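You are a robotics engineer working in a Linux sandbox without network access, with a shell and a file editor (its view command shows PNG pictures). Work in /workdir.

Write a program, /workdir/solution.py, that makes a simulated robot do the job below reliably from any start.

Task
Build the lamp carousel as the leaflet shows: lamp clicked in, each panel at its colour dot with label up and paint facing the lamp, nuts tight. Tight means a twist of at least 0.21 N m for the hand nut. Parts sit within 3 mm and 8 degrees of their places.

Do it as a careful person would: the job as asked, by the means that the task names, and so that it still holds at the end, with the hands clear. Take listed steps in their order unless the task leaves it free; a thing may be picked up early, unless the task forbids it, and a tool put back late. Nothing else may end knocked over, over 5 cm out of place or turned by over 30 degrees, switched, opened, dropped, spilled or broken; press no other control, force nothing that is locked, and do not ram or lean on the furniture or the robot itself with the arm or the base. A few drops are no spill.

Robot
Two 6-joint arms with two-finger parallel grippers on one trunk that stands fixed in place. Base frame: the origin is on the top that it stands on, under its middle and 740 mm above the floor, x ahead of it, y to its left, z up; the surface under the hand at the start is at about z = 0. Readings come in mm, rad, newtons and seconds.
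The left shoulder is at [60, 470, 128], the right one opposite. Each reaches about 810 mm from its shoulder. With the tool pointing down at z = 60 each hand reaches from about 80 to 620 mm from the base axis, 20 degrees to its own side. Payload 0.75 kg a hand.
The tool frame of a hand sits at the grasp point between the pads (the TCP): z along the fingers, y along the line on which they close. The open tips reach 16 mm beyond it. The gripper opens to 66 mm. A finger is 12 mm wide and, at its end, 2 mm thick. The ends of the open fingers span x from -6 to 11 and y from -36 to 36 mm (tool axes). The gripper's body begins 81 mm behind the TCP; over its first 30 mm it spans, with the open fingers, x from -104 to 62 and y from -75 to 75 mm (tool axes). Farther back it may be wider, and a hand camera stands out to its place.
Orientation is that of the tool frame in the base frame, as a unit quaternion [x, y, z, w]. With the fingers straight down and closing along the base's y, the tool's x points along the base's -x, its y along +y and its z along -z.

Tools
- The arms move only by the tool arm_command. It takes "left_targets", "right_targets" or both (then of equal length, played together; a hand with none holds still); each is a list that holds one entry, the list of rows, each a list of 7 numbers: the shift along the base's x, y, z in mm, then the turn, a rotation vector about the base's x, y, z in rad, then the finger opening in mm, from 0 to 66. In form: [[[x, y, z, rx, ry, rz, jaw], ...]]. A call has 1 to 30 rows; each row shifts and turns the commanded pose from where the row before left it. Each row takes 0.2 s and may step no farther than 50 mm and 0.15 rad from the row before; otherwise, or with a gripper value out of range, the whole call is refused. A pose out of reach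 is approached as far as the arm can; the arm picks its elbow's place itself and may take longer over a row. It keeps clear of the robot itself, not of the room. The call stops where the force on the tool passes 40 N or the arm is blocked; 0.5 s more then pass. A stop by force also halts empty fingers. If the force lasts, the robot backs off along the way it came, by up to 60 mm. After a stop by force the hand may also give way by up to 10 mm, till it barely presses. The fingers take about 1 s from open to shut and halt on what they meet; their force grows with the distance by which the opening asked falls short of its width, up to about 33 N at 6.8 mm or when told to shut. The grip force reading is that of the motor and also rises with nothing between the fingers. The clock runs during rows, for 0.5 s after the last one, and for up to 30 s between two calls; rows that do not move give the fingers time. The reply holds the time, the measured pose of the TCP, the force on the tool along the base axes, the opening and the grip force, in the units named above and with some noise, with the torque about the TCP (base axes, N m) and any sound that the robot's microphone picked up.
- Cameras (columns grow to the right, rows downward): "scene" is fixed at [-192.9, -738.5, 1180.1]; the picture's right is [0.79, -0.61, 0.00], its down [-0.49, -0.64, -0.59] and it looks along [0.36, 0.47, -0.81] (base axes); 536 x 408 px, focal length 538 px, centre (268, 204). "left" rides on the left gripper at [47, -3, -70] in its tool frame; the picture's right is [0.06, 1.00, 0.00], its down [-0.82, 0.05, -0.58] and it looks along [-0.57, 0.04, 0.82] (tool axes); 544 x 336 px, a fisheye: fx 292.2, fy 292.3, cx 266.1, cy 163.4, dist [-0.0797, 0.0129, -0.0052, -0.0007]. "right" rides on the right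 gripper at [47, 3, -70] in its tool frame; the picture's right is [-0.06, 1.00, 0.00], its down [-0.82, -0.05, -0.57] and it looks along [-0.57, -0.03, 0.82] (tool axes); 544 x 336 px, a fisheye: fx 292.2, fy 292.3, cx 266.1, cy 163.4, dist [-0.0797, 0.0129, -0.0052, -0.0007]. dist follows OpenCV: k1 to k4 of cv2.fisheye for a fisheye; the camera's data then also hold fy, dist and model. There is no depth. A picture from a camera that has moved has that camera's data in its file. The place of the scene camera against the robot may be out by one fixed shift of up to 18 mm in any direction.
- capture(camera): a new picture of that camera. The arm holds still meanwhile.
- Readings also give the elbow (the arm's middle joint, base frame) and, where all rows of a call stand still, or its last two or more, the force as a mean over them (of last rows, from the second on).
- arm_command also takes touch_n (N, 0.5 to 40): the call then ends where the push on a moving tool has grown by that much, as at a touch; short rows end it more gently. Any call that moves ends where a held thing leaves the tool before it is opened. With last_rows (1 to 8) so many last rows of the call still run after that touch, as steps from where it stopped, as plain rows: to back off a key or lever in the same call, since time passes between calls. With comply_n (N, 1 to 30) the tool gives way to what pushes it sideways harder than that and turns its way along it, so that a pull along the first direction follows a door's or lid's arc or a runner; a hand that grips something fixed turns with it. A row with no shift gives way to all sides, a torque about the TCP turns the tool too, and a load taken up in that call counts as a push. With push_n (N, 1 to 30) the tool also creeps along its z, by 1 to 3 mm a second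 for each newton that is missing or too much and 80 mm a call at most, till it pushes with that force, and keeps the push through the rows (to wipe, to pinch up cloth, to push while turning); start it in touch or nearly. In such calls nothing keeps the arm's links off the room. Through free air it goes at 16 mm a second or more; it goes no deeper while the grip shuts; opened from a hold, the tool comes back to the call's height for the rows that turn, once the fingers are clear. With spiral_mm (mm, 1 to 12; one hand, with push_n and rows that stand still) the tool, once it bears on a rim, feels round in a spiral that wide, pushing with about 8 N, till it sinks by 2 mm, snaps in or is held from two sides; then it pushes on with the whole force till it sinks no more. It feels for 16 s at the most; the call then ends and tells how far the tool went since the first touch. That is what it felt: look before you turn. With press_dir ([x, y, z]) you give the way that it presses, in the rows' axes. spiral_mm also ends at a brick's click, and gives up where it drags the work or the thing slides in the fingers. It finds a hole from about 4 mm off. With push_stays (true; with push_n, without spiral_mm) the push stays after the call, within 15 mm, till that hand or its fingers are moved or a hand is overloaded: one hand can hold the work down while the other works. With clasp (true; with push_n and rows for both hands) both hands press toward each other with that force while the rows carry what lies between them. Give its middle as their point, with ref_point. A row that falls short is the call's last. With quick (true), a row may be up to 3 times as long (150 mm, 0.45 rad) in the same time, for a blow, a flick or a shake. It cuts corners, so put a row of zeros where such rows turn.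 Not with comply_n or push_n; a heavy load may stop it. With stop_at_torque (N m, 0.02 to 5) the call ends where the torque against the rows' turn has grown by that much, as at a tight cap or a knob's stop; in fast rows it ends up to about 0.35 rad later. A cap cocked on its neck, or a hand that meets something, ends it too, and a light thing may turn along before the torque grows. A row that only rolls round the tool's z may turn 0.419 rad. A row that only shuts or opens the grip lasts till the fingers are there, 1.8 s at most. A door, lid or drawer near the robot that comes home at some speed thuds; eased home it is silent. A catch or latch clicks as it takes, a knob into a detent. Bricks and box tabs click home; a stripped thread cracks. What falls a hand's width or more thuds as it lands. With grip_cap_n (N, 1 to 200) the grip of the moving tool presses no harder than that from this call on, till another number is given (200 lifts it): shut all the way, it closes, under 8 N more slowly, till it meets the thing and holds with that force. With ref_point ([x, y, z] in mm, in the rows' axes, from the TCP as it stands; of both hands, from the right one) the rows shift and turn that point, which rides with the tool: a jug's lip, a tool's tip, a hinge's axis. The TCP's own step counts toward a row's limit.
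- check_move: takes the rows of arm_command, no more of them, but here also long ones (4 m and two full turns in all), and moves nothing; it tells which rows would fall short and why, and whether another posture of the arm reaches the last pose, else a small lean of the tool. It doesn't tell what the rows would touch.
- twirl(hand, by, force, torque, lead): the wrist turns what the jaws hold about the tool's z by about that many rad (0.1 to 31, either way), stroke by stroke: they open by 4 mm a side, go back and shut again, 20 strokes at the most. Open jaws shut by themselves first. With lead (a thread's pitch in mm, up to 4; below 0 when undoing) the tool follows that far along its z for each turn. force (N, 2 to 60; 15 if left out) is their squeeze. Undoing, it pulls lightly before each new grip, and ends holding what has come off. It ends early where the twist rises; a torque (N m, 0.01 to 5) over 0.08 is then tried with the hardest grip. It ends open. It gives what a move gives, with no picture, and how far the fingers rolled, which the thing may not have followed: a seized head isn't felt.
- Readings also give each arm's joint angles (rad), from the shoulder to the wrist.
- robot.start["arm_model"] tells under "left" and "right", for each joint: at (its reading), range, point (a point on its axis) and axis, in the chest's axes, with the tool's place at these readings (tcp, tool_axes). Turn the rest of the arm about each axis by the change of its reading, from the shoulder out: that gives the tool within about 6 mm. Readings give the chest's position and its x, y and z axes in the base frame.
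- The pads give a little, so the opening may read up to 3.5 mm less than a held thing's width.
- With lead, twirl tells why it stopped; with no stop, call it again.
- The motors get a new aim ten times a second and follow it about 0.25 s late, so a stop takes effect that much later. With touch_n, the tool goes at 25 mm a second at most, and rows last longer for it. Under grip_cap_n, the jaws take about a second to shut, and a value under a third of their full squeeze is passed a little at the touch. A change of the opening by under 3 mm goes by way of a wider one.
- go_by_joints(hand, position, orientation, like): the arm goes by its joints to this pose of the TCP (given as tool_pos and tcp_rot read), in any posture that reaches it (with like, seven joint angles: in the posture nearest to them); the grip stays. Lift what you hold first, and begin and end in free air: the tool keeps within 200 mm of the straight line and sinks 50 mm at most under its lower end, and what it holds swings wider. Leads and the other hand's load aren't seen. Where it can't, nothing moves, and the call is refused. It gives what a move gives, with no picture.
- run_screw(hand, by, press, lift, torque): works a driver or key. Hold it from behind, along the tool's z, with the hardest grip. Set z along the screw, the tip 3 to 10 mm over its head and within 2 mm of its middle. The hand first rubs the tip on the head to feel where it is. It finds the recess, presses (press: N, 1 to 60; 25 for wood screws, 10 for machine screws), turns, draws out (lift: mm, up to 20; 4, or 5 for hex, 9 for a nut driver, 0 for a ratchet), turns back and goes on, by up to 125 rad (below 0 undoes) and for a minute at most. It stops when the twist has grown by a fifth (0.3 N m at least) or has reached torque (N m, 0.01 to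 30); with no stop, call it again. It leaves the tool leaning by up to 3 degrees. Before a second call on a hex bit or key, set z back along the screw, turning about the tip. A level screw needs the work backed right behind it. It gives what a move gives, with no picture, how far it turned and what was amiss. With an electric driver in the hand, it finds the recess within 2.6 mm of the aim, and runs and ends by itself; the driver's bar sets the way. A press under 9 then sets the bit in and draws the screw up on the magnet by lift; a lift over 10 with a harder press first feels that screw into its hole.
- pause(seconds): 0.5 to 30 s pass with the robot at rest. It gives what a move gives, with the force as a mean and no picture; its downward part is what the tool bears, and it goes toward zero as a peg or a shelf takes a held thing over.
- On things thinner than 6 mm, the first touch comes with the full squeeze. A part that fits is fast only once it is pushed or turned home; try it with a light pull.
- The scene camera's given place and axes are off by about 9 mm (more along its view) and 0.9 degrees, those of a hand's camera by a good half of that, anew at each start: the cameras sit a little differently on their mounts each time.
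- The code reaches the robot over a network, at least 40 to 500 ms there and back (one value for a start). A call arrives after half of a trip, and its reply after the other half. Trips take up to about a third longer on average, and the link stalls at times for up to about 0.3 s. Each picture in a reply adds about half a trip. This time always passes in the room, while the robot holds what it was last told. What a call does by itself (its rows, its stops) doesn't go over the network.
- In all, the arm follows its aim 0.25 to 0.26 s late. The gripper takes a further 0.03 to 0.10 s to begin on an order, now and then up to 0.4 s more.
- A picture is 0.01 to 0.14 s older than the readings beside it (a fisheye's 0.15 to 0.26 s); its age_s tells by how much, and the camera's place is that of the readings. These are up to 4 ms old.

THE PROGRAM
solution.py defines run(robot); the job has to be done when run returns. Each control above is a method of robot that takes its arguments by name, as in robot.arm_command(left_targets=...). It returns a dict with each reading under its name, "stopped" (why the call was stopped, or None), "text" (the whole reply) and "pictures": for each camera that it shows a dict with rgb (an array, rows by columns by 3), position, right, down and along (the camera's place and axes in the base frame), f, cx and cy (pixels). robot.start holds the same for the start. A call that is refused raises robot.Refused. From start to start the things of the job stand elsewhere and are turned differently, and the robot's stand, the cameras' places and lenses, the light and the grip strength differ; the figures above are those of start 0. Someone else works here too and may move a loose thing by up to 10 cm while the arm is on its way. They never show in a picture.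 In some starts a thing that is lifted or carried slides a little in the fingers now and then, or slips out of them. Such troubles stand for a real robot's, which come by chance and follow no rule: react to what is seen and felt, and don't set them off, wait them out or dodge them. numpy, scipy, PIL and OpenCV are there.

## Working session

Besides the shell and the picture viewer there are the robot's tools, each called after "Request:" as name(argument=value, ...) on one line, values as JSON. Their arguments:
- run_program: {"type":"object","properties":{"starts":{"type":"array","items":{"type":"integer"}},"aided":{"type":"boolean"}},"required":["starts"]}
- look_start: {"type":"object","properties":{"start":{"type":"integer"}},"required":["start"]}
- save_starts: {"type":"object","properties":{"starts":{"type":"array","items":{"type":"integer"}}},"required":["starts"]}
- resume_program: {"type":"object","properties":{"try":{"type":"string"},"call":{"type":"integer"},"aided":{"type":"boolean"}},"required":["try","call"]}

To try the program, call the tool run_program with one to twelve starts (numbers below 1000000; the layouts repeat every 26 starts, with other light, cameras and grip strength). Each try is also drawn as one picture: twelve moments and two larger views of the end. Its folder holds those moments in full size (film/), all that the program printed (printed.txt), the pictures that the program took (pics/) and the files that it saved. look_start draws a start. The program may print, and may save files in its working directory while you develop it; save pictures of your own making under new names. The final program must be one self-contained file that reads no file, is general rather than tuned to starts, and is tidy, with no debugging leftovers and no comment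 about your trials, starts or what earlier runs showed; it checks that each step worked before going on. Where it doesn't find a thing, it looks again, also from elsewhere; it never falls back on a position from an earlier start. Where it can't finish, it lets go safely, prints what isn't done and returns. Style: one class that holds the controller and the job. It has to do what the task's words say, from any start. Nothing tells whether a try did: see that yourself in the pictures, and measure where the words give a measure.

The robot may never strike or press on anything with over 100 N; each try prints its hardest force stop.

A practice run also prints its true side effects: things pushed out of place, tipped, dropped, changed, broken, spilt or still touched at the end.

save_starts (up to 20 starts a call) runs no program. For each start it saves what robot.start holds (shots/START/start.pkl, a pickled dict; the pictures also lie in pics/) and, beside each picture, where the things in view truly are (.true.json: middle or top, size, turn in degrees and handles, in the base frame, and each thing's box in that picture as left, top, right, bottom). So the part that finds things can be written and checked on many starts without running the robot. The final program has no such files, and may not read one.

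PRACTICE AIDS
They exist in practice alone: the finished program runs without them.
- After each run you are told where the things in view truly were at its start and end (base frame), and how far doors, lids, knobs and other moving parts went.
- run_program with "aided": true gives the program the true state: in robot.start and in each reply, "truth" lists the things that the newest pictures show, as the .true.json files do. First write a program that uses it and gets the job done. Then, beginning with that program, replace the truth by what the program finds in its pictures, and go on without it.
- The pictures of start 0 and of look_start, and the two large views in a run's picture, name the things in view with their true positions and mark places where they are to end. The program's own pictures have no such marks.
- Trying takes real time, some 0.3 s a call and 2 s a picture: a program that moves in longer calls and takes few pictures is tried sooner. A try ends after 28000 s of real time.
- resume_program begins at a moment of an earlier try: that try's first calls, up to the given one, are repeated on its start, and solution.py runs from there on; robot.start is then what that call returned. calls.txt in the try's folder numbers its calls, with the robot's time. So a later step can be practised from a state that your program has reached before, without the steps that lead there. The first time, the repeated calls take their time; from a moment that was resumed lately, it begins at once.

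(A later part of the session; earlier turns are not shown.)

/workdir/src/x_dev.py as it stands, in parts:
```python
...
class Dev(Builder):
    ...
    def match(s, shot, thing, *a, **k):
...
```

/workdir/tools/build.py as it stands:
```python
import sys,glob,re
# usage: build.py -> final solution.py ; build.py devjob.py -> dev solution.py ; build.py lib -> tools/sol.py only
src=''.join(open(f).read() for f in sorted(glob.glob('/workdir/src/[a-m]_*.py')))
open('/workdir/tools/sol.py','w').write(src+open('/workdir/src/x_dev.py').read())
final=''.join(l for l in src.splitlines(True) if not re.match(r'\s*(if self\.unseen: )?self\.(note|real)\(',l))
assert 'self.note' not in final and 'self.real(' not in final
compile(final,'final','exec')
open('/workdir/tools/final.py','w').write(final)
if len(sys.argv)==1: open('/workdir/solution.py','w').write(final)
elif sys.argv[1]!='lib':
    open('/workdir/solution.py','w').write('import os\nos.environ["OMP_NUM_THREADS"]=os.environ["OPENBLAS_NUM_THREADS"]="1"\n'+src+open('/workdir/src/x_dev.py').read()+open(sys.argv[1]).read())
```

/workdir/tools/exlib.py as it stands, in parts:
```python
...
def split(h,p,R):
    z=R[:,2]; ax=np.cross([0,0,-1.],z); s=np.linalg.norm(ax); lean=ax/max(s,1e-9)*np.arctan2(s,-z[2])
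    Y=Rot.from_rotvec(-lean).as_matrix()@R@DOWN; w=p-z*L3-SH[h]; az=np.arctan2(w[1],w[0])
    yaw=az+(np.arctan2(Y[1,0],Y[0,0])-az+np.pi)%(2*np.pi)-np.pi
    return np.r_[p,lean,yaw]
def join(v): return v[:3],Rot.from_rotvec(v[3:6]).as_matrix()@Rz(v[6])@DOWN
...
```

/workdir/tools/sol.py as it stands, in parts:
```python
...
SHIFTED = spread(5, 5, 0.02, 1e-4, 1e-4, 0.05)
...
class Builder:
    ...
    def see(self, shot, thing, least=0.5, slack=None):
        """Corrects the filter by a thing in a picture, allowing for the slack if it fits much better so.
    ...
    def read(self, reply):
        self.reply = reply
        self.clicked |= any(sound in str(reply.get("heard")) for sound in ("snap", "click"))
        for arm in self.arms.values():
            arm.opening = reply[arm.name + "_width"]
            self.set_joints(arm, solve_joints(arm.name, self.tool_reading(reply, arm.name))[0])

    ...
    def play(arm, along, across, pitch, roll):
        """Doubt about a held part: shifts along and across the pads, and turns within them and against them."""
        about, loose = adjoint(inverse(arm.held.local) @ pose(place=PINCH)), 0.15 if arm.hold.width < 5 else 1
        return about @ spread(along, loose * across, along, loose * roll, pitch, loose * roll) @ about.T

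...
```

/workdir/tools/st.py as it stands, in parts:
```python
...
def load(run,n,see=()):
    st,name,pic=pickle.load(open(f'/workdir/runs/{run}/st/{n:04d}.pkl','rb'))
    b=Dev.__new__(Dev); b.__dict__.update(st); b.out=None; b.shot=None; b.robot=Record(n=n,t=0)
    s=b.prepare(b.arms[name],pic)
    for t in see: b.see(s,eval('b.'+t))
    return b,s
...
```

```bash
cd /workdir; cat > tmp/s1.py <<'E'
import re,glob,numpy as np
from collections import Counter
def nums(s): return np.array([float(x) for x in s.split()])
for f in sorted(glob.glob('runs/02[567]_*/dev.txt')):
    L=open(f).read().split('\n'); cur=''
    for i,l in enumerate(L):
        if '===' in l or 'STRAIGHTEN' in l: cur=' '.join(l.split()[3:7])
        m=re.search(r'slide (\w) \[(.*?)\] miss \[(.*?)\]',l)
        if m:
            w,e=nums(m[2]),nums(m[3])
            nxt=L[i+1]
            if np.linalg.norm(e)>max(3.5,0.45*np.linalg.norm(w)) and 'lower' not in nxt and 'PULL' not in nxt:
                print(f[5:17],cur,'|',l[:90],'|',nxt.split('] ',1)[-1][:40])
E
python3 tmp/s1.py | wc -l; python3 tmp/s1.py | grep -v "=== nut" | head -70;  python3 tmp/s1.py | grep  "=== nut" | head -20
```

```text
70
025_start119 === yellow panel right | [239 460s cpu66] slide r [ 0.4 -0.5 -8.5] miss [0.2 1.5 3.6] | slide r [-0.2 -1.5 -3.6] miss [-0.4 -0.2
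025_start119 === green panel left | [351 669s cpu98] slide l [-0.1  0.8 -1.2] miss [-0.9  1.7 -3.3] | slide l [ 0.9 -1.7 -2.7] miss [-0.1  0.1
025_start119 === ring left merit | [542 1015s cpu133] slide l [ 0.  0. 12.] miss [-2.4  1.3 -4.8] | slide l [ 2.4 -1.3  4.8] miss [-1.5  0.5
025_start120 === wide tube right | [148 318s cpu47] slide r [0.  0.  1.5] miss [-0.7 -3.1 -4.6] | slide r [-2.1 -3.5  3.6] miss [-0.3 -1. 
025_start120 === spacer left merit | [518 1089s cpu140] slide l [ 0.2 -0.7  1.8] miss [ 0.6 -1.4  4.2] | slide l [-0.6  1.4 -4.2] miss [0.8 1.1 0
025_start121 === yellow panel left | [215 402s cpu69] slide l [-1.3  1.6 -7.6] miss [-0.6  0.6 -3.7] | slide l [ 0.6 -0.6  3.7] miss [ 0.2 -0.4
025_start122 === purple panel left | [433 825s cpu143] slide l [ 0.5  1.4 -1.8] miss [-0.3  1.3 -4.9] | slide l [ 0.3 -1.3  4.9] miss [-0.2 -0. 
025_start122 === ring left merit | [555 1035s cpu172] slide l [ 0.  0. 12.] miss [-3.4  1.5 -4.9] | slide l [ 3.4 -1.5  4.9] miss [-1.3  1. 
025_start123 === yellow panel left | [235 463s cpu98] slide l [-0.  -1.7 -2.9] miss [-0.3  0.9 -3.5] | slide l [ 0.3 -0.9  3.5] miss [-0.9  1.5
025_start123 === yellow panel left | [236 464s cpu98] slide l [ 0.3 -0.9  3.5] miss [-0.9  1.5 -3.3] | slide l [ 0.9 -1.5  3.3] miss [-0.   0.2
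025_start124 === yellow panel left | [208 383s cpu72] slide l [-0.6  4.7 -6.6] miss [ 1.3 -3.   6.3] | slide l [-1.3  3.  -6.3] miss [ 1.5 -2.9
025_start124 === yellow panel left | [209 384s cpu72] slide l [-1.3  3.  -6.3] miss [ 1.5 -2.9  6.3] |   l sees base n85 sh0.82 sur0.1 [ 0.1  0
025_start124 === yellow panel left | [215 389s cpu74] slide l [-0.3  0.4 -0.5] miss [-2.2  3.2  8.2] | slide l [ 2.2 -3.2 -8.2] miss [ 0.8 -0.5
025_start124 === yellow panel left | [217 391s cpu74] slide l [-0.8  0.5 -3.2] miss [-12.3  18.4  -9.1] | slide l [ 12.3 -18.4   9.1] miss [-1.1  
025_start124 === yellow panel left | [219 394s cpu74] slide l [ 1.1 -4.1  5. ] miss [-0.8  1.5 -4.3] | slide l [ 0.8 -1.5 -1.7] miss [ 0.5 -0.5
025_start124 === yellow panel left | [226 401s cpu75] slide l [ 0.  0. 35.] miss [-8.6 18.3 -2. ] | slide r [-20.7  -2.8  28.1] miss [ 0.2 -
025_start125 === narrow tube right | [72 174s cpu30] slide r [-0.7  1.   0.3] miss [-0.9 -0.7 -3.6] | slide r [ 0.9  0.7 -2.4] miss [-0.6 -0.9
025_start128 === blue panel left | [191 353s cpu51] slide l [ 0.3  0.4 -3.8] miss [-0.6  1.2 -3.4] | slide l [ 0.6 -1.2  3.4] miss [-0.3  0.7
025_start128 === yellow panel left | [291 485s cpu67] slide l [ 0.2  0.5 -0.9] miss [-0.8  1.4 -3.8] | slide l [ 0.8 -1.4  3.8] miss [0.3 0.3 0
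025_start128 === yellow panel left | [324 523s cpu69] slide l [-0.9  1.9 -2.3] miss [-1.2  1.  -3.9] | slide l [ 1.2 -1.  -2.1] miss [ 0.1  0.1
025_start128 === yellow panel left | [454 714s cpu95] slide l [-0.4 -1.  -2.1] miss [-0.7  0.7 -3.9] | slide l [ 0.7 -0.7  3.9] miss [-0.7  0.8
025_start128 === ring left merit | [1037 1592s cpu191] slide l [ 0.  0. 12.] miss [-3.3  2.  -5.9] | slide l [ 3.3 -2.   5.9] miss [-1.2  1.5
026_start128 === blue panel left | [195 345s cpu38] slide l [ 1.  -0.3 -0.8] miss [-0.2  1.6 -3.2] | slide l [ 0.2 -1.6  3.2] miss [ 0.1  1.3
026_start128 === purple panel left | [454 778s cpu81] slide l [ 2.6 -0.9  3.4] miss [-2.6  0.3 -3.3] | slide l [ 2.6 -0.3  3.3] miss [ 3.5 -0.1
026_start128 === purple panel left | [455 780s cpu81] slide l [ 2.6 -0.3  3.3] miss [ 3.5 -0.1  2.6] |   l sees base n32 sh0.91 sur0.6 [0.1 0.1
026_start128 === purple panel left | [467 792s cpu82] slide l [-0.8  0.5 -1.2] miss [ 0.5 -1.   4.8] | slide l [ -0.5   1.  -10.8] miss [ 0.2 -
026_start128 === purple panel left | [477 803s cpu82] slide l [ 0.6 -0.9  2.4] miss [-0.4  0.9 -8.1] | slide l [ 0.4 -0.9  8.1] miss [0.6 0.8 1
026_start128 === purple panel left | [485 811s cpu83] slide l [-0.7 -0.5 -0.5] miss [-0.4  0.7 -6.2] | slide l [ 0.4 -0.7  0.2] miss [-0.2  1.1
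026_start128 === purple panel left | [493 823s cpu84] slide l [-0.4  3.6  2.1] miss [ 0.2 -1.9 10.3] | slide l [ -0.2   1.9 -10.3] miss [-0.3  
026_start133 === narrow tube right | [66 132s cpu21] slide r [ 1.5 -0.6  0.2] miss [0.1 0.8 4. ] |   r sees base n139 sh0.89 sur1.0 [ 0.2 -
026_start133 === green panel left | [490 798s cpu81] slide l [ 2.9 -1.3 -6.9] miss [ 1.  -1.9  3.8] | slide l [-1.   1.9 -3.8] miss [ 0.3 -0.8
026_start133 === spacer right merit | [577 945s cpu96] slide r [-0.1 -2.1 -8.6] miss [0.9 0.7 6.1] | slide r [-0.9 -0.7 -6.1] miss [ 0.  -0.3
027_start134 === ring left merit | [616 949s cpu43] slide l [ 0.4 -1.1  6. ] miss [-1.   1.9 -2.8] | slide l [ 1.  -1.9  2.8] miss [-0.3  0.3
027_start136 === lid right merit | [177 278s cpu16] slide r [-0.2 -0.6 -1.3] miss [-0.4 -0.9 -3.9] | slide r [0.4 0.9 3.9] miss [-0.1 -0.3  0
027_start136 === purple panel left | [403 606s cpu27] slide l [ 0.1 -0.4 -1.5] miss [-0.7  2.5 -2.8] | slide l [ 0.7 -2.5  2.8] miss [0.7 0.3 1
027_start136 === spacer right merit | [495 728s cpu32] slide r [-0.2  1.4 -4.9] miss [0.4 0.5 3.6] | slide r [-0.4 -0.5 -3.6] miss [-0.2 -0.2
027_start136 === spacer right merit | [537 784s cpu34] slide r [-0.4  0.5  0.4] miss [1.1 0.7 3.6] | slide r [-1.1 -0.7 -9.6] miss [-0.5 -0.1
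027_start138 === purple panel left | [410 747s cpu32] slide l [-0.9  0.2 -4.1] miss [ 0.3 -0.7  3.8] | slide l [-0.3  0.7 -3.8] miss [-0.6  0.4
027_start138 === spacer right merit | [444 806s cpu34] slide r [-1.  -0.2 -6.2] miss [ 0.7 -0.   4.9] | slide r [-0.7  0.  -4.9] miss [-0.4  0.4
027_start138 === spacer right merit | [445 808s cpu34] slide r [-0.7  0.  -4.9] miss [-0.4  0.4  3.7] |   r no view of base
027_start140 === lid right merit | [210 339s cpu17] slide r [-0.8 -0.4 -1.8] miss [-1.2 -0.  -5. ] | slide r [1.2 0.  5. ] miss [ 0.5 -0.9 -1
027_start140 === red panel left | [330 519s cpu23] slide l [ 0.8 -1.2  0. ] miss [-0.5  2.1 -3.1] |   l sees base n72 sh0.88 sur2.6 [0.3 0.1
027_start140 === red panel left | [333 521s cpu23] slide l [ 0.3 -1.6  1.3] miss [ 0.5 -1.5  3.2] | slide l [-0.5  1.5 -3.2] miss [ 0.1 -0.3
027_start141 === yellow panel left | [475 795s cpu69] slide l [-2.6  0.4 -0.2] miss [ 0.5 -1.3  3.4] | slide l [-0.5  1.3 -3.4] miss [-0.5  0.3
027_start141 STRAIGHTEN yellow panel right | [638 1014s cpu81] slide r [-6.2  1.2  2. ] miss [0.1 0.7 3.6] | slide r [-0.1 -0.7 -3.6] miss [0.  0.1 1
027_start141 STRAIGHTEN yellow panel left | [947 1484s cpu102] slide l [ -0.4  -0.3 -16.5] miss [ 3.7 -0.5 15.3] | slide l [ -3.7   0.5 -15.3] miss [ 4.6  
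027_start141 STRAIGHTEN yellow panel left | [948 1486s cpu102] slide l [ -3.7   0.5 -15.3] miss [ 4.6  0.  15.2] | slide l [ -4.6  -0.  -15.2] miss [ 6.3  
027_start141 STRAIGHTEN yellow panel left | [949 1487s cpu102] slide l [ -4.6  -0.  -15.2] miss [ 6.3  0.  14.7] | slide l [ -6.3  -0.  -14.7] miss [ 7.3 -
027_start141 STRAIGHTEN yellow panel left | [950 1488s cpu102] slide l [ -6.3  -0.  -14.7] miss [ 7.3 -0.  14.3] | slide l [ -6.7   0.  -21.3] miss [ 8.5 -
027_start141 STRAIGHTEN yellow panel left | [951 1489s cpu102] slide l [ -6.7   0.  -21.3] miss [ 8.5 -0.2 21. ] | EVENT (952, None, 'stopped in row 3 (lef
027_start141 STRAIGHTEN yellow panel left | [953 1492s cpu102] slide l [-5.3  3.  34.5] miss [ -7.8  -2.6 -24.4] | travel l [230. 430. 330.] q [-0.38 -0.5 
027_start143 === yellow panel left | [239 425s cpu21] slide l [ 0.2 -0.3  1.1] miss [ 1.1 -0.6  3.9] | slide l [-1.1  0.6 -3.9] miss [0.6 0.1 1
027_start144 === ring left merit | [561 925s cpu38] slide l [ 0.8 -1.4 -2.1] miss [ 0.9  0.6 -4. ] | slide l [-0.9 -0.6  4. ] miss [ 0.2  0.9
027_start145 === ring left merit | [623 916s cpu41] slide l [ 0.8  0.8 -4.7] miss [-0.7  0.5 -5.5] | slide l [ 0.7 -0.5  5.5] miss [-0.   0.1
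025_start118 === nut right merit | [618 1040s cpu157] slide r [-2.2  1.   0.5] miss [0.  0.4 3.5] | slide r [-0.  -0.4 -3.4] miss [-0.2 -0.3
025_start120 === nut left merit | [642 1346s cpu178] slide l [ 0.  0. 12.] miss [-0.4  2.4 -5.9] | slide l [ 0.4 -2.4  5.9] miss [ 0.  -0.1
025_start120 === nut right merit | [754 1620s cpu193] slide r [-1.6 -0.  -6. ] miss [0.4 1.  3.4] | slide r [-0.4 -1.  -3.4] miss [-0.2 -0.1
025_start122 === nut left merit | [700 1378s cpu207] slide l [ 2.4 -2.1 -4.7] miss [-0.3 -0.3  4.2] | slide l [ 0.3  0.3 -4.1] miss [-0.2 -0.1
025_start122 === nut right merit | [809 1610s cpu218] slide r [-0.2 -0.7  2.8] miss [-0.1  0.2  5.4] | slide r [ 0.1 -0.2 -5.3] miss [-0.3 -0.5
026_start129 === nut right merit | [877 1684s cpu155] slide r [-2.3  0.8 -7.8] miss [-0.3  0.8  3.7] | slide r [ 0.3 -0.8 -3.7] miss [ 0.2 -0.7
026_start132 === nut right merit | [957 1920s cpu159] slide r [1.1 2.2 0.6] miss [ 0.8 -0.   3.7] | slide r [-0.8  0.  -3.6] miss [ 0.2 -0.2
026_start133 === nut left merit | [893 1492s cpu158] slide l [-0.4 -0.1 -6.3] miss [ 0.6 -0.8  3.9] | slide l [-0.6  0.8 -3.8] miss [0.2 0.  1
027_start134 === nut left merit | [677 1041s cpu49] slide l [-1.  -0.1  2.9] miss [ 0.7 -0.2 -3.6] | slide l [-0.7  0.2  3.6] miss [-0.4 -0.1
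027_start134 === nut right merit | [832 1374s cpu53] slide r [ 1.1 -3.1  1.5] miss [1.  0.6 4.1] | slide r [-1.  -0.6 -4.1] miss [-1.1 -0.3
027_start136 === nut left merit | [792 1221s cpu51] slide l [-0.4 -0.7 -5.8] miss [ 0.5  0.7 -4. ] | slide l [-0.5 -0.7  4. ] miss [ 0.8 -0.5
027_start137 === nut right merit | [803 1355s cpu53] slide r [ 1.  -1.4 -5.1] miss [ 0.5 -0.2  3.5] | slide r [-0.5  0.2 -3.5] miss [-0.1  0.1
027_start144 === nut right merit | [618 1026s cpu43] slide r [ 1.6  0.5 -4.4] miss [ 0.2 -0.1  3.5] | slide r [-0.2  0.1 -3.4] miss [ 0.1 -0.5
027_start144 === nut right merit | [625 1044s cpu43] slide r [-2.6 -0.9  0.5] miss [0.4 0.6 5.1] | slide r [-0.4 -0.6 -5.1] miss [0.  0.  2
027_start144 === nut right merit | [647 1100s cpu43] slide r [-3.1 -1.7 -4.1] miss [1.4 0.5 3.3] | slide r [-1.4 -0.5 -3.3] miss [-0.5  0. 
027_start145 === nut left merit | [685 1027s cpu48] slide l [ 0.7 -0.7 -5.1] miss [-0.  -0.  -3.8] | slide l [0.  0.  3.7] miss [ 0.6 -0.3 -0
```

```bash
cd /workdir; cat > tmp/s2.py <<'E'
import re,glob,numpy as np
# parent matches between '===' / STRAIGHTEN and first jaw
for f in sorted(glob.glob('runs/02[4567]_*/dev.txt')):
    L=open(f).read().split('\n'); on=False; groups={}
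    for i,l in enumerate(L):
        if '===' in l or 'STRAIGHTEN' in l: on=True; cur=' '.join(l.split()[3:7])
        elif ' jaw ' in l and (' 0.0 ->' in l or ' 6.0 ->' in l) or 'MISHAP' in l: on=False
        m=re.search(r'\[(\d+) .* sees (.*) n(\d+) sh([\d.]+) sur([\d.]+)',l)
        if on and m and m[2] not in ('left','right'): groups.setdefault((int(m[1]),cur),[]).append((m[2],int(m[3]),float(m[4]),float(m[5])))
    for k,g in groups.items():
        p=[x for x in g if x[0] in ('panel rack','lamp rack','base')]
        if p and (p[0][2]<0.45 or p[0][3]>30): print(f[5:17],k,g)
E
python3 tmp/s2.py | cut -c1-260 | head -50; cat tools/st.py; sed -n 130,223p src/b_vision.py
```

```text
026_start128 (439, '=== purple panel left') [('panel rack', 76, 0.95, 40.6), ('panel rack', 76, 0.95, 0.6), ('purple panel', 88, 0.61, 4.3)]
026_start131 (590, '=== spacer right merit') [('lamp rack', 56, 0.89, 36.4), ('lamp rack', 56, 0.89, 0.9), ('spacer', 75, 0.99, 2.6)]
027_start141 (345, '=== yellow panel left') [('panel rack', 51, 0.08, 0.1), ('panel rack', 51, 0.68, 18.1), ('yellow panel', 28, 0.66, 8.5)]
027_start141 (347, '=== yellow panel left') [('panel rack', 51, 0.04, 0.6), ('panel rack', 51, 0.66, 17.4), ('yellow panel', 28, 0.4, 2.8), ('yellow panel', 28, 0.65, 4.3)]
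027_start141 (349, '=== yellow panel left') [('panel rack', 49, 0.05, 0.2), ('panel rack', 49, 0.83, 16.6), ('yellow panel', 56, 0.58, 7.9)]
027_start141 (669, '=== red panel left') [('panel rack', 41, 0.26, 3.2), ('panel rack', 41, 0.57, 10.3), ('red panel', 44, 0.76, 7.8)]
import os; os.environ['OMP_NUM_THREADS']='1'
from rect import *
from mont import mont
Dev.files=False
def load(run,n,see=()):
    st,name,pic=pickle.load(open(f'/workdir/runs/{run}/st/{n:04d}.pkl','rb'))
    b=Dev.__new__(Dev); b.__dict__.update(st); b.out=None; b.shot=None; b.robot=Record(n=n,t=0)
    s=b.prepare(b.arms[name],pic)
    for t in see: b.see(s,eval('b.'+t))
    return b,s
def log(run): return pickle.load(open(f'/workdir/runs/{run}/log.pkl','rb'))
def gradient(plane, blur):
    soft = cv2.GaussianBlur(plane, (0, 0), blur) * (blur / 50)
    return np.dstack([cv2.Sobel(soft, -1, 1, 0), cv2.Sobel(soft, -1, 0, 1)]).view(np.complex64)[..., 0]


def in_view(shot, pixels):
    column, row = (np.clip(pixels[..., k] + 0.5, 0, size - 1).astype(int) for k, size in enumerate(shot.free.shape[::-1]))
    return shot.free[row, column]


def edge_geometry(shot, edges, frame):
    """The pixels of edge points, their outward normals there, and how the pixels move with a twist of the thing."""
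    points = apply(frame, edges[:, :3])
    pixels = project(shot.lens, points)
    slope = np.stack([(project(shot.lens, points + 0.05 * axis) - pixels) / 0.05 for axis in frame[:3, :3].T], -1)
    along = unit((slope @ edges[:, 3:6, None])[..., 0])
    normals = along[:, ::-1] * (1, -1)
    normals *= np.where(((slope @ edges[:, 6:9, None])[..., 0] * normals).sum(1) < 0, -1, 1)[:, None]
    return pixels, normals, np.concatenate([slope, np.cross(edges[:, None, :3], slope)], 2)


def edge_offsets(shot, edges, pixels, normals, reach):
    """How far along its normal the best edge lies from each point, and how strong it is."""
    steps = np.arange(-reach - 1, reach + 1.1, 0.5)
    spots = pixels[:, None] + steps[:, None] * normals[:, None]
    colours = sum(sample(shot.rgb, spots + aside * normals[:, None, ::-1] * (1, -1)) for aside in (-1, 0, 1)) / 3
    profiles, each = np.array([cue(*cv2.split(colours)) for cue in CUES.values()]), np.arange(len(edges))
    profiles = profiles[edges[:, 9:].T.astype(int), each]
    fall, steps = (profiles[..., :-2] - profiles[..., 2:]).max(0), steps[1:-1]
    peaks = (fall[:, 1:-1] >= fall[:, 2:]) & (fall[:, 1:-1] > fall[:, :-2])
    worth = peaks * np.sqrt(np.maximum(fall[:, 1:-1], 0)) * np.exp(-0.5 * (steps[1:-1] / reach) ** 2)
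    best = worth.argmax(1) + 1
    before, peak, after = (fall[each, best + k] for k in (-1, 0, 1))
    offsets = steps[best] + np.clip(0.25 * (before - after) / np.minimum(before - 2 * peak + after, -1e-6), -0.5, 0.5)
    return offsets, np.clip((peak - 2.5) / 5, 0, 1) * (worth.max(1) > 0)


def rough_matches(shot, edges, frame, prior, rng):
    """A few likely twists of a thing, found by trying many that the prior allows."""
    edges = edges[np.unique(np.linspace(0, len(edges) - 1, 130).astype(int))]
    pixels, normals, slope = edge_geometry(shot, edges, frame)
    root = np.linalg.cholesky(prior)
    slope = (slope @ root).reshape(-1, 6)
    metric = slope.T @ slope / len(edges)
    scatter = np.sqrt(np.trace(metric))
    if scatter < 1:
        return [np.zeros(6)]
    height, width = shot.free.shape
    used, cues = np.unique(edges[:, 9:].T.astype(int), return_inverse=True)
    planes = [list(CUES.values())[cue](*cv2.split(shot.rgb)) for cue in used]
    gradients = {blur: np.array([gradient(plane, blur) for plane in planes]) for blur in (2.2, 1.0)}
    inward = -(normals[:, 0] - 1j * normals[:, 1]).astype(np.complex64)
    tries = rng.normal(size=(int(np.clip(25 * scatter ** 2, 400, 5000)), 6)) * 1.3
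    stages = ((2.2, 3.0), (2.2, 2.0), (2.2, 1.2), (1.0, 0.8), (1.0, 0.5), (1.0, 0))
    for blur, step in stages[0 if scatter > 4 else 2:]:
        column, row = (np.clip(pixels[:, k] + 0.5 + tries @ slope[k::2].T, 0, size - 1).astype(int) for k, size in enumerate((width, height)))
        answer = np.maximum(*[(gradients[blur][cue, row, column] * inward).real for cue in cues.reshape(2, -1)])
        score = 60 * (answer / (1 + abs(answer)) * shot.free[row, column]).mean(1) - 0.5 * (tries ** 2).sum(1)
        tries, kept = tries[np.argsort(-score)], []
        while len(tries) and len(kept) < (12 if step > 1 else 4):
            kept.append(tries[0])
            apart = tries - tries[0]
            tries = tries[(apart @ metric * apart).sum(1) > max(step, 1.3) ** 2]
        if step:
            jitter = np.linalg.cholesky(np.linalg.inv(metric / step ** 2 + 3 * np.eye(6)))
            tries = np.vstack([kept, np.repeat(kept, 600 // len(kept), 0) + rng.normal(size=(600 // len(kept) * len(kept), 6)) @ jitter.T * 0.7])
    return [root @ twist for twist in kept[:3]]


def edge_news(slope, normals, weight, offsets):
    """What offsets of edge points tell about a twist. Blur and light shift whole outlines, which is allowed for."""
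    angle = heading(normals)
    bias = np.c_[1.5 + 0 * angle, 0.25 * np.stack([wave(k * angle) for wave in (np.cos, np.sin) for k in (1, 2)], 1)]
    both = np.c_[(normals[:, None] @ slope)[:, 0], offsets, bias]
    sums = both.T @ (both * weight[:, None]) * min(1, 6 / np.sqrt(len(both))) / 0.35 ** 2
    taken = np.linalg.solve(sums[7:, 7:] + np.eye(5), sums[7:, :7])
    sums = sums[:7, :7] - sums[:7, 7:] @ taken
    return sums[:6, :6], sums[:6, 6], both[:, :7] - bias @ taken


def fine_match(shot, edges, frame, prior, twist, reaches):
    """The twist that lays the edges best on the picture, what the picture says about it, and the share that fits."""
    belief = np.linalg.inv(prior)
    for reach in reaches:
        pixels, normals, slope = edge_geometry(shot, edges, frame @ from_twist(twist))
        offsets, strength = edge_offsets(shot, edges, pixels, normals, reach)
        strength, miss = strength * in_view(shot, pixels), offsets
        for _ in range(3):
            news, pull, rest = edge_news(slope, normals, strength / (1 + (miss / (0.4 * reach)) ** 2) ** 2, offsets)
            step = np.linalg.solve(news + belief, pull - belief @ twist)
            miss = rest @ np.r_[-step, 1]
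        twist = twist + step
    fits, surprise = strength * np.exp(-(miss / 1.1) ** 4), twist @ belief @ twist
    return Record(twist=twist, news=news, fits=fits, share=fits.mean(), surprise=surprise, score=60 * fits.mean() - 0.5 * surprise)
```

```bash
cd /workdir; cat src/g_fallen.py
```

```text
    # ------------------------------------------------------------ finding a part that has fallen

    def traces(self, shot, thing):
        """For each pixel: whether it shows the part's tint or paint, the grain there, and how far the view is free."""
        camera, tints, own = self.camera_of(shot), tints_of(shot.rgb), TINT_OF[thing.kind]
        rows, columns = np.indices(shot.free.shape)[:, 1::3, 1::3]
        points = apply(camera, pixel_rays(shot.lens, np.c_[columns.ravel(), rows.ravel()]))

        def depth(tints_that_count):
            skip = [each for each in self.things if TINT_OF[each.kind] not in tints_that_count]
            holders = copies(self.base.local @ list(SLOTS.values()), HOLDER) * ("black" in tints_that_count)
            found = sight(camera[:3, 3], points, ROBOT_SOLIDS + holders + self.solids((thing, shot.arm, *skip), cameras=True), 2)
            return cv2.resize(np.minimum(found, 1e4).reshape(rows.shape), shot.free.shape[::-1], interpolation=cv2.INTER_NEAREST)

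        explained = np.dstack([depth((own, "motley")), depth(("red", "amber", "blue", "motley"))]) < 1e4
        likeness_of_both = np.dstack([likeness(tints, own), paint_likeness(tints, thing.name)])
        grain = sum(gradient(plane, 1.0) ** 2 for plane in cv2.split(shot.rgb))
        grain = cv2.GaussianBlur(np.dstack([grain.real, grain.imag]) / (abs(grain) + 1)[..., None], (0, 0), 1.5)
        signs = np.dstack([np.minimum(2 * likeness_of_both - 1, np.where(explained, 0.05, 1)), grain])
        return np.dstack([signs * shot.free[..., None], depth(TINT_OF.values())]).astype(np.float32)

    def likely_poses(self, shots, thing, place):
        """The few poses near a place in which a part best explains what the pictures show and nothing else accounts for."""
        views, flat = [(shot.lens, self.camera_of(shot), self.traces(shot, thing)) for shot in shots], thing.kind == "panel"
        others, middle = ROBOT_SOLIDS + self.solids((thing, self.left, self.right), cameras=True), shift(0, 0, MIDDLE[thing.kind])
        skin, normals, halo = surface_points(placed(inverse(middle), SOLIDS[thing.kind]), self.rng)
        probes, cuts = np.vstack([skin, halo, PANEL_BORDER if flat else skin[::2]]), np.cumsum([len(skin), len(halo)])
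        painted, mirror = flat & (normals[:, 0] < -0.5) & (skin[:, 2] < 40), flat & (normals[:, 0] > 0.5)

        def signs(points):
            for lens, camera, maps in views:
                local = apply(inverse(camera), points).astype(np.float32)
                pixels = project(lens, local)
                found = sample(maps, pixels)
                yield camera[:3, 3], pixels, found[..., :4] * (length(local) < found[..., 4] + 6)[..., None]

        def score(frames):
            points, outward, total = apply(frames, probes), normals @ np.swapaxes(frames[:, :3, :3], 1, 2), 0
            for eye, pixels, found in signs(points):
                way, (on, around, border) = unit(eye - frames[:, :3, 3]), np.split(found, cuts, 1)
                front = np.maximum(outward @ way[:, :, None], 0)[..., 0]
                # The back of a panel is a mirror, and only pale where it shows the ceiling.
                trust = np.where(mirror, np.clip(0.15 + 2 * front * outward[..., 2] - way[:, 2:], 0.05, 0.5), 1)
                spill = np.maximum(around[..., :1 + flat].max(2), 0).mean(1, keepdims=True)
                total += 4 * (front * (np.where(painted, 1.5 * on[..., 1], on[..., 0]) * trust - 0.6 * spill)).mean(1)
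                if flat:
                    along = unit(np.roll(pixels[:, cuts[1]:], -1, 1) - pixels[:, cuts[1]:]) @ (1, -1j)
                    total -= 2 * (border[..., 2:] @ (1, 1j) * along ** 2).real.mean(1)
            afloat, far = abs(clearance(points[:, cuts[1]:], 0, others, 12) - 2), length(frames[:, :2, 3] - place[:2])
            return total / len(views) - 0.04 * np.maximum(afloat - 3, 0) - 0.003 * np.clip(far - 90, 0, 100)

        spots = place * (1, 1, 0) + self.rng.uniform(-1, 1, (300, 300, 3)) ** (1, 1, 2) * (240, 240, 140)
        promise = np.maximum(1 + sum(found[..., 0] + flat * (found[..., 1] + (found[..., 1] != 0)) for _, _, found in signs(spots)), 0.05)
        promise = (promise ** 2 * np.exp(-(length((spots - place)[..., :2]) / 150) ** 2)).ravel()
        turns = Rotation.random(4000, self.rng).as_matrix()
        turns[::2] = (spin(2, self.rng.uniform(-np.pi, np.pi, 2000)) @ spin(1, self.rng.integers(4, size=2000) * np.pi / 2))[:, :3, :3]
        frames = pose(turns, self.rng.choice(spots.reshape(-1, 3), 4000, p=promise / promise.sum())) @ pose(place=-0.8 * self.rng.choice(skin, 4000))
        frames[:, 2, 3] -= np.minimum(apply(frames, skin)[..., 2].min(1), 0)
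        return [frame @ inverse(middle) for frame in climb(score, frames, skin, self.rng)]

    def views_of(self, thing, point, count, near, far):
        """Pictures of a point from different sides."""
        shots, ways, solids = [], [], self.solids((thing, self.left, self.right), cameras=True)

        def liking(eye):
            way = unit(eye - point)
            return min([0.7, *(length(way - other) for other in ways)]) + 0.8 * way[2] - hidden(eye, point[None], solids)[0]

        for _ in range(count):
            shots.append(self.look_at(point, near, far, liking))
            ways.append(unit(self.camera_of(shots[-1])[:3, 3] - point))
            for each in self.things:
                if each.kind in ("base", "panel rack", "lamp rack"):
                    self.see(shots[-1], each)
        return shots

    def best_fit(self, shots, thing, start):
        """Lays a part's edges on some pictures without changing what is believed. Returns the share that fits, and the pose."""
        believed = self.things + [self.left.camera, self.right.camera]
        before = self.cov.copy(), thing.parent, [each.local for each in believed], [arm.errors.copy() for arm in self.arms.values()]
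        self.assume(thing, None, start, np.zeros(6))
        self.loosen(thing, tumbled(thing.kind, 4, 0.05))
        self.confirm(shots, thing)
        matches = [found for shot in self.review(shots) if (found := self.match(shot, thing))]
        frame, share = thing.local, sum(found.fits.sum() for found in matches) / (20 + sum(len(found.fits) + 5 for found in matches))
        self.cov, thing.parent = before[:2]
        for each, local in zip(believed, before[2]):
            each.local = local
        for arm, errors in zip(self.arms.values(), before[3]):
            arm.errors = errors
        self.note("fit", round(share, 2), apply(frame, MIDDLE[thing.kind] * Z).round(), round(tilt(frame) / DEG), "gap", self.gaps_under(thing, frame).round(1))
        return share, frame

    def ranked_fits(self, shots, thing, starts):
        """The poses that a part's edges lead to from these, the best first. It can't be where a like part is."""
        middle, fits = MIDDLE[thing.kind] * Z, [self.best_fit(shots, thing, start) for start in starts]
        others = [apply(self.frame(each), middle) for each in self.things if each.kind == thing.kind and each is not thing]
        return [frame for share, frame in sorted(fits, key=lambda fit: -fit[0])
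                if share > 0.45 and all(length(apply(frame, middle) - other) > 12 for other in others)]

    def hunt(self, shots, thing, place):
        """Looks round a place for a part that may lie in any way. Tells whether it was found."""
        shots[:0] = self.views_of(thing, place * (1, 1, 0) + 30 * Z, 4, 280, 380)
        parent, local, middle = thing.parent, thing.local, MIDDLE[thing.kind] * Z
        for frame in self.ranked_fits(shots, thing, [self.frame(thing), *self.likely_poses(shots, thing, place)]):
            self.assume(thing, None, frame, np.zeros(6))
            self.loosen(thing, tumbled(thing.kind, 3, 0.04))
            if not self.confirm(shots, thing):
                continue
            close = self.views_of(thing, apply(thing.local, middle), 3, 150, 230)
            if thing.kind in SQUAT:
                starts = [thing.local, *pose(place=apply(thing.local, middle)) @ ATTITUDES @ pose(place=-middle)]
                self.assume(thing, None, [*self.ranked_fits(close, thing, starts), thing.local][0], np.zeros(6))
            self.loosen(thing, tumbled(thing.kind, 2, 0.03))
            if not self.confirm(close, thing):
                continue
            ends = np.outer((0, 2), middle)
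            if parent and (length(apply(thing.local, ends) - apply(self.frame(parent) @ local, ends)) < (3, 7)).all():
                self.attach(thing, parent)
            else:
                self.accept_fallen(close, thing)
            return True
        self.assume(thing, parent, local, (1, 1, 1, 0.01, 0.01, 0.01))
        return False

    def accept_fallen(self, shots, thing):
        """Settles which way round a fallen part lies, that it doesn't reach into the table, and how far it has to be lifted."""
        self.tell_ends(shots, thing)
        self.loosen(thing, tumbled(thing.kind, 1, 0.01))
        self.confirm(shots, thing)
        skin, up = surface_points(SOLIDS[thing.kind], self.rng, 600)[0], thing.local[2, :3]
        lowest = skin[(skin @ up).argmin()]
        height, slopes = apply(thing.local, lowest)[2], np.r_[up, np.cross(lowest, up)]
        if height < 3:
            self.constrain(thing, None, slopes * (0.5 - height) / (slopes @ slopes), slopes, 0.7)
        gaps = self.gaps_under(thing, shift(0, 0, np.arange(30, 150, 10)) @ thing.local)
        thing.seat = seat_on(None, thing.local, 30 + 10 * np.argmax(gaps > 4), slack=8)
        self.note("FALLEN", thing.name, apply(thing.local, MIDDLE[thing.kind] * Z).round(1), "z axis", thing.local[:3, 2], "x axis", thing.local[:3, 0], "low", round(height, 1), "gate", thing.seat.gates)
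        self.real(thing)

    def gaps_under(self, thing, frames):
        """How far a part at these poses would be from the table and the other things."""
        points = surface_points(SOLIDS[thing.kind], self.rng, 300)[0]
        return clearance(apply(frames, points), 0.6, self.solids((thing, self.left, self.right)))

    def turn_over(self, thing, flip):
        slopes, thing.local = adjoint(inverse(flip)), thing.local @ flip
        self.cov[thing.index] = slopes @ self.cov[thing.index]
        self.cov[:, thing.index] = self.cov[:, thing.index] @ slopes.T

    def tell_face(self, shots, panel):
        """Turns a panel so that its paint is where the pictures show it. Tells whether they do."""
        flips, scores = flips_about(MIDDLE["panel"]), []
        for frame in self.frame(panel) @ np.vstack([flips, flips @ spin(2, np.pi)]):
            facing_it = [shot for shot in shots if unit(apply(inverse(frame), self.camera_of(shot)[:3, 3]) - 60 * Z)[0] < -0.25]
            tints = self.tints_at(facing_it, apply(frame, lattice([-1.5], (-16, -8, 8, 16), (9, 35, 85, 111))), -0.5)
            rows = paint_likeness(tints.T, panel.name).reshape(4, 4).mean(0)
            scores.append(min(rows[0], rows[1:3].max()) - rows[3])
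        self.note("face", panel.name, np.array(scores))
        self.turn_over(panel, flips[np.argmax(scores) % 2] @ spin(2, np.argmax(scores) // 2 * np.pi))
        return max(scores) > 0.4

    def tell_ends(self, shots, thing, margin=0.0):
        """Turns a part end for end if its outline, or how it rests, fits better so by the margin. Tells whether that could be seen."""
        if thing.kind == "panel" and not self.tell_face(shots, thing):
            return False
        flips = flips_about(PAINT_TOP / 2 if thing.kind == "panel" else MIDDLE[thing.kind])
        frames, scores = self.frame(thing) @ flips, np.array([margin, 0])
        for k in range(2):
            matches = [found for shot in self.review(shots) if (found := self.match(shot, thing, tumbled(thing.kind, 1, 0.01)))]
            scores[k] += sum((found.fits - 0.5).sum() for found in matches) / 100
            if thing.kind == "panel":
                tints = self.tints_at(shots, apply(frames[k], lattice([-1.5], range(-20, 21, 5), (104, 110, 116))), -0.5)
                scores[k] += np.mean((likeness(tints.T, "pale") - 0.5 * likeness(tints.T, "mat")) * (tints[:, 0] != 0))
            self.turn_over(thing, flips[1])
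        self.note("ends by edges", scores, "gaps", self.gaps_under(thing, frames))
        if thing.kind in SQUAT:
            scores -= 0.04 * abs(self.gaps_under(thing, frames))
        self.turn_over(thing, flips[np.argmax(frames[:, 2, 2] if thing.kind in EITHER_WAY_UP else scores)])
        return True

    # ------------------------------------------------------------ setting a fallen part right

    def rescue(self, thing, seat):
        """The best grip of any kind on a part as it lies. It should leave the top free for a hand that reaches the seat."""
        moves, solids = [], self.solids((thing, self.left, self.right))
        for arm, hold in product(self.arms.values(), any_holds(thing.kind)):
            tools = self.frame(thing) @ hold.grips
            lever = apply(hold.grips, PINCH)[:, 2] - MIDDLE[thing.kind]
            merit = self.merit(arm, tools @ shift(0, 0, -thing.seat.slack), thing.seat.gates[0], min(hold.opening, hold.width + 12), solids)
            merit *= tools[:, 2, 2] ** 2 * np.exp(-(lever / 60) ** 2) * np.where(lever > 10, 0.4, 1)
            merit *= 1 if self.seat_merit(self.other(arm), thing, seat).max() > 0 else 0.4
            moves.append(Record(merit=merit.max(), arm=arm, hold=hold, grip=hold.grips[merit.argmax()], seat=None))
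        return max(moves, key=lambda move: move.merit)

    def check_paint(self, arm):
        """Holds up a panel that had fallen, and has the other hand look where its paint and its label are."""
        thing, side = arm.held, np.sign(SHOULDER[arm.name][1])
        tools = shift(290, side * 60, 300) @ pointing(-side * self.rng.uniform(0.5, 2, 200), self.rng.uniform(0, 1.3, 200)) @ spin(2, self.rng.uniform(-3, 3, 200))
        for attempt in range(4):
            backs = (tools @ thing.local)[:, :3, 0] * (1 if attempt < 2 else -1)
            merit = self.merit(arm, tools, 0, arm.opening, self.solids((thing, self.left, self.right)))
            self.park(self.other(arm))
            self.travel(arm, tools[np.argmax(np.maximum(merit, 0) * np.maximum(backs @ (0.3, side, -0.3), 0))])
            self.check_load(arm, self.snap(arm))
            middle, face = apply(self.frame(thing), 60 * Z), self.frame(thing)[:3, 0] * (-1 if attempt < 2 else 1)
            shot = self.look_at(middle, 220, 330, lambda eye: unit(eye - middle) @ face + self.rng.uniform(0, 0.1))
            self.see(shot, thing, 0.5, tumbled("panel", 4, 0.05))
            if self.tell_ends([shot], thing, 0.5):
                self.move.grip, self.move.seat = inverse(thing.local), None
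                return
        raise RuntimeError(f"the paint of the {thing.name} doesn't show")

    def hand_over(self, giver, seats):
        """Has the other hand take a part by a grip that serves one of the seats, or else by one that frees its top."""
        thing, taker, usual = giver.held, self.other(giver), HOLDS[giver.held.kind]
        if thing.kind in EITHER_WAY_UP and thing.kind != "ring" and apply(inverse(thing.local), PINCH)[2] > MIDDLE[thing.kind]:
            self.turn_over(thing, flips_about(MIDDLE[thing.kind])[1])
        worth = np.max([self.seat_merit(taker, thing, seat).max(0) * (0.4 if k else 1) for k, seat in enumerate(seats)], 0)
        offers = [(usual, turn @ grip, value) for turn in usual.turns for grip, value in zip(usual.grips, worth) if value > 0]
        offers += [(hold, grip, 1e-3 if hold.width == usual.width else 3e-4) for hold in any_holds(thing.kind)
                   for grip in hold.grips if apply(grip, PINCH)[2] < MIDDLE[thing.kind] + 5]
        holds, options, worth = (np.array(column) for column in zip(*offers))
        gaps = hand_gaps(thing.local @ options, usual.opening, hand_solids(giver.opening) + finger_solids(giver.opening))
        worth *= np.clip((gaps - 3) / 12, 0, 1) * self.rng.uniform(0.7, 1, len(worth))
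        best = np.argsort(-worth)[:min(60, np.count_nonzero(worth))]
        if not len(best):
            raise RuntimeError(f"the other hand has no room to take the {thing.name}")
        holds, options, worth = holds[best], options[best], worth[best]

        def liking(tools):
            """The taking hand's camera sees best with the table behind the part."""
            return worth * (1.1 - (tools @ taker.camera.local)[..., 2, 2]) ** 2

        x, y, z, yaw, lean, roll = self.rng.uniform((220, -70, 260, 0.3, 0, -3), (400, 70, 380, 2.6, 1.6, 3), (600, 6)).T
        stands = shift(x, y, z) @ pointing(-np.sign(SHOULDER[giver.name][1]) * yaw, lean) @ spin(2, roll)
        solids = self.solids((thing, self.left, self.right))
        ease = self.merit(giver, stands, 0, giver.opening, solids)
        stands, ease = stands[np.argsort(-ease)[:150]], -np.sort(-ease)[:150]
        tools = (stands @ thing.local)[:, None] @ options
        promise = ease * (self.merit(taker, tools, 0, usual.opening, []) * liking(tools)).max(1)
        self.park(taker)
        for stand in stands[np.argsort(-promise)[:4]]:
            if self.travel(giver, stand, optional=True):
                self.check_load(giver, self.snap(giver))
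                tools = self.frame(thing) @ options
                merit = self.merit(taker, tools, 0, usual.opening, self.solids((thing, taker))) * liking(tools)
                self.note("HANDOVER", np.sort(promise)[-1].round(3), merit.max().round(3), "usual" if holds[merit.argmax()] is usual else "free", "giver", stand[:3, 2], "taker", tools[merit.argmax(), :3, 2])
                if merit.max() > 0:
                    move = Record(arm=taker, hold=holds[merit.argmax()], grip=options[merit.argmax()], seat=None)
                    self.approach(thing, move)
                    self.shut_on(taker, thing, move.hold.force)
                    self.set_jaw(giver, giver.hold.opening)
                    giver.held, self.move = None, move
                    self.grasped(taker, thing)
                    self.slide(giver, -HOVER * self.frame(giver)[:3, 2], PINCH)
                    self.check_load(taker, self.snap(taker))
                    self.park(giver)
                    return
        raise RuntimeError(f"the hands can't pass the {thing.name}")

    def lay_down(self, arm):
        """Lowers whatever a hand holds, in any grip, until it is on a free spot of the table, and lets go."""
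        thing, yaws = arm.held, np.arange(8) * np.pi / 4
        depth = max(16, apply(thing.local, surface_points(SOLIDS[thing.kind], self.rng, 300)[0])[:, 2].max())
        tools = np.vstack([spot.local @ shift(0, 0, depth + 30) @ pointing(yaws, 0) for spot in self.free_spots(thing)])
        merit = self.merit(arm, tools, 0, 66, self.solids((thing, arm))) * self.gaps_under(thing, shift(0, 0, -10) @ tools @ thing.local).clip(0)
        self.travel(arm, tools[merit.argmax()])
        self.slide(arm, -30 * Z, PINCH, 6, False)
        self.set_jaw(arm, arm.hold.opening)
        self.lose(arm)
        self.slide(arm, 35 * Z, PINCH)

    def lose(self, arm):
        """A part has left a hand. Until it is found, the best guess is that it is back where it came from."""
        thing, arm.held = arm.held, None
        self.fell_at = apply(self.frame(thing), MIDDLE[thing.kind] * Z)
        self.assume(thing, thing.seat.parent, thing.seat.local, (1, 1, 1, 0.01, 0.01, 0.01))
```

```bash
cd /workdir; python3 tools/build.py lib; cat > tmp/s3.py <<'E'
import sys; sys.path.insert(0,'tools')
from st import *
import glob
L=open('runs/027_start141/dev.txt').read().split('\n')
import re
ns=sorted({int(re.match(r'\[(\d+)',l)[1]) for l in L[1158:1582] if 'r sees yellow' in l})
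print(ns)
for n in ns[:8]:
    b,s=load('027_start141',n)
    b.quiet=True
    b.see(s,b.base,0.45,SHIFTED)
    b.quiet=False
    for sl in ((12,1,0.25,0.02),(12,2,0.2,0.05)):
        t=time.process_time(); b.match(s,b.left.held,b.play(b.left,*sl)); 
E
python3 tmp/s3.py
```

```text
[362, 364, 367, 374, 382, 385, 397, 406, 414, 417, 426, 431, 442, 452, 456, 466, 478, 481, 491, 494, 506, 509]
[362 0s cpu1]   r sees yellow panel n70 sh0.73 sur7.6 [  0.2 -19.1   3. ] [ 6.8 -0.1  0.1] sg [0.4 1.7 1. ] [0.9 0.2 0.2]
[362 0s cpu1]   r sees yellow panel n70 sh0.73 sur8.4 [  0.8 -18.9   2.9] [ 6.9 -0.4  0.2] sg [0.4 1.7 1. ] [0.9 0.2 0.2]
[364 0s cpu1]   r sees yellow panel n65 sh0.69 sur7.6 [  0.2 -19.5   3.4] [ 6.6 -0.1  0.1] sg [0.4 1.7 1. ] [0.9 0.2 0.2]
[364 0s cpu1]   r sees yellow panel n65 sh0.69 sur8.3 [  0.7 -19.3   3.2] [ 6.7 -0.4  0.2] sg [0.4 1.7 1. ] [0.9 0.2 0.2]
[367 0s cpu1]   r sees yellow panel n63 sh0.72 sur8.0 [  0.1 -19.4   3.6] [ 7.  -0.1  0.1] sg [0.3 1.7 1. ] [0.9 0.2 0.2]
[367 0s cpu1]   r sees yellow panel n63 sh0.73 sur8.7 [  0.6 -19.4   3.5] [ 7.  -0.4  0.3] sg [0.3 1.7 1. ] [0.9 0.2 0.2]
[374 0s cpu1]   r sees yellow panel n64 sh0.74 sur7.6 [  0.1 -19.4   3.1] [ 6.8 -0.1  0.1] sg [0.3 2.1 1.1] [1.  0.2 0.2]
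[374 0s cpu1]   r sees yellow panel n64 sh0.74 sur8.1 [  0.4 -19.1   3. ] [ 6.9 -0.3  0.2] sg [0.3 2.1 1.1] [1.  0.2 0.2]
[382 0s cpu1]   r sees yellow panel n55 sh0.77 sur6.5 [ -0.2 -17.3   5.5] [ 6.7 -0.   0.1] sg [0.7 2.5 1.4] [1.2 0.2 0.2]
[382 0s cpu1]   r sees yellow panel n55 sh0.80 sur6.7 [ -0.3 -17.4   5.5] [6.7 0.1 0.1] sg [0.7 2.5 1.4] [1.2 0.2 0.2]
[385 0s cpu1]   r sees yellow panel n53 sh0.84 sur7.4 [ -0.  -21.1   3. ] [ 6.  -0.1  0.1] sg [0.3 2.3 1.2] [1.2 0.2 0.2]
[385 0s cpu1]   r sees yellow panel n53 sh0.84 sur7.7 [  0.2 -20.9   3. ] [ 6.1 -0.2  0.2] sg [0.3 2.3 1.2] [1.2 0.2 0.2]
[397 0s cpu1]   r sees yellow panel n52 sh0.81 sur7.2 [ -0.1 -19.6   3.7] [ 6.4 -0.1  0.1] sg [0.3 2.5 1.3] [1.3 0.2 0.1]
[397 0s cpu1]   r sees yellow panel n52 sh0.82 sur7.3 [  0.1 -19.5   3.7] [ 6.4 -0.2  0.1] sg [0.3 2.5 1.3] [1.3 0.2 0.1]
[406 0s cpu2]   r sees yellow panel n53 sh0.85 sur6.6 [ -0.2 -18.5   6.2] [ 6.2 -0.   0.1] sg [0.3 2.7 1.4] [1.4 0.2 0.1]
[406 0s cpu2]   r sees yellow panel n53 sh0.80 sur7.3 [  0.1 -20.6   3.8] [ 5.9 -0.1  0. ] sg [0.3 2.7 1.4] [1.4 0.2 0.1]
```

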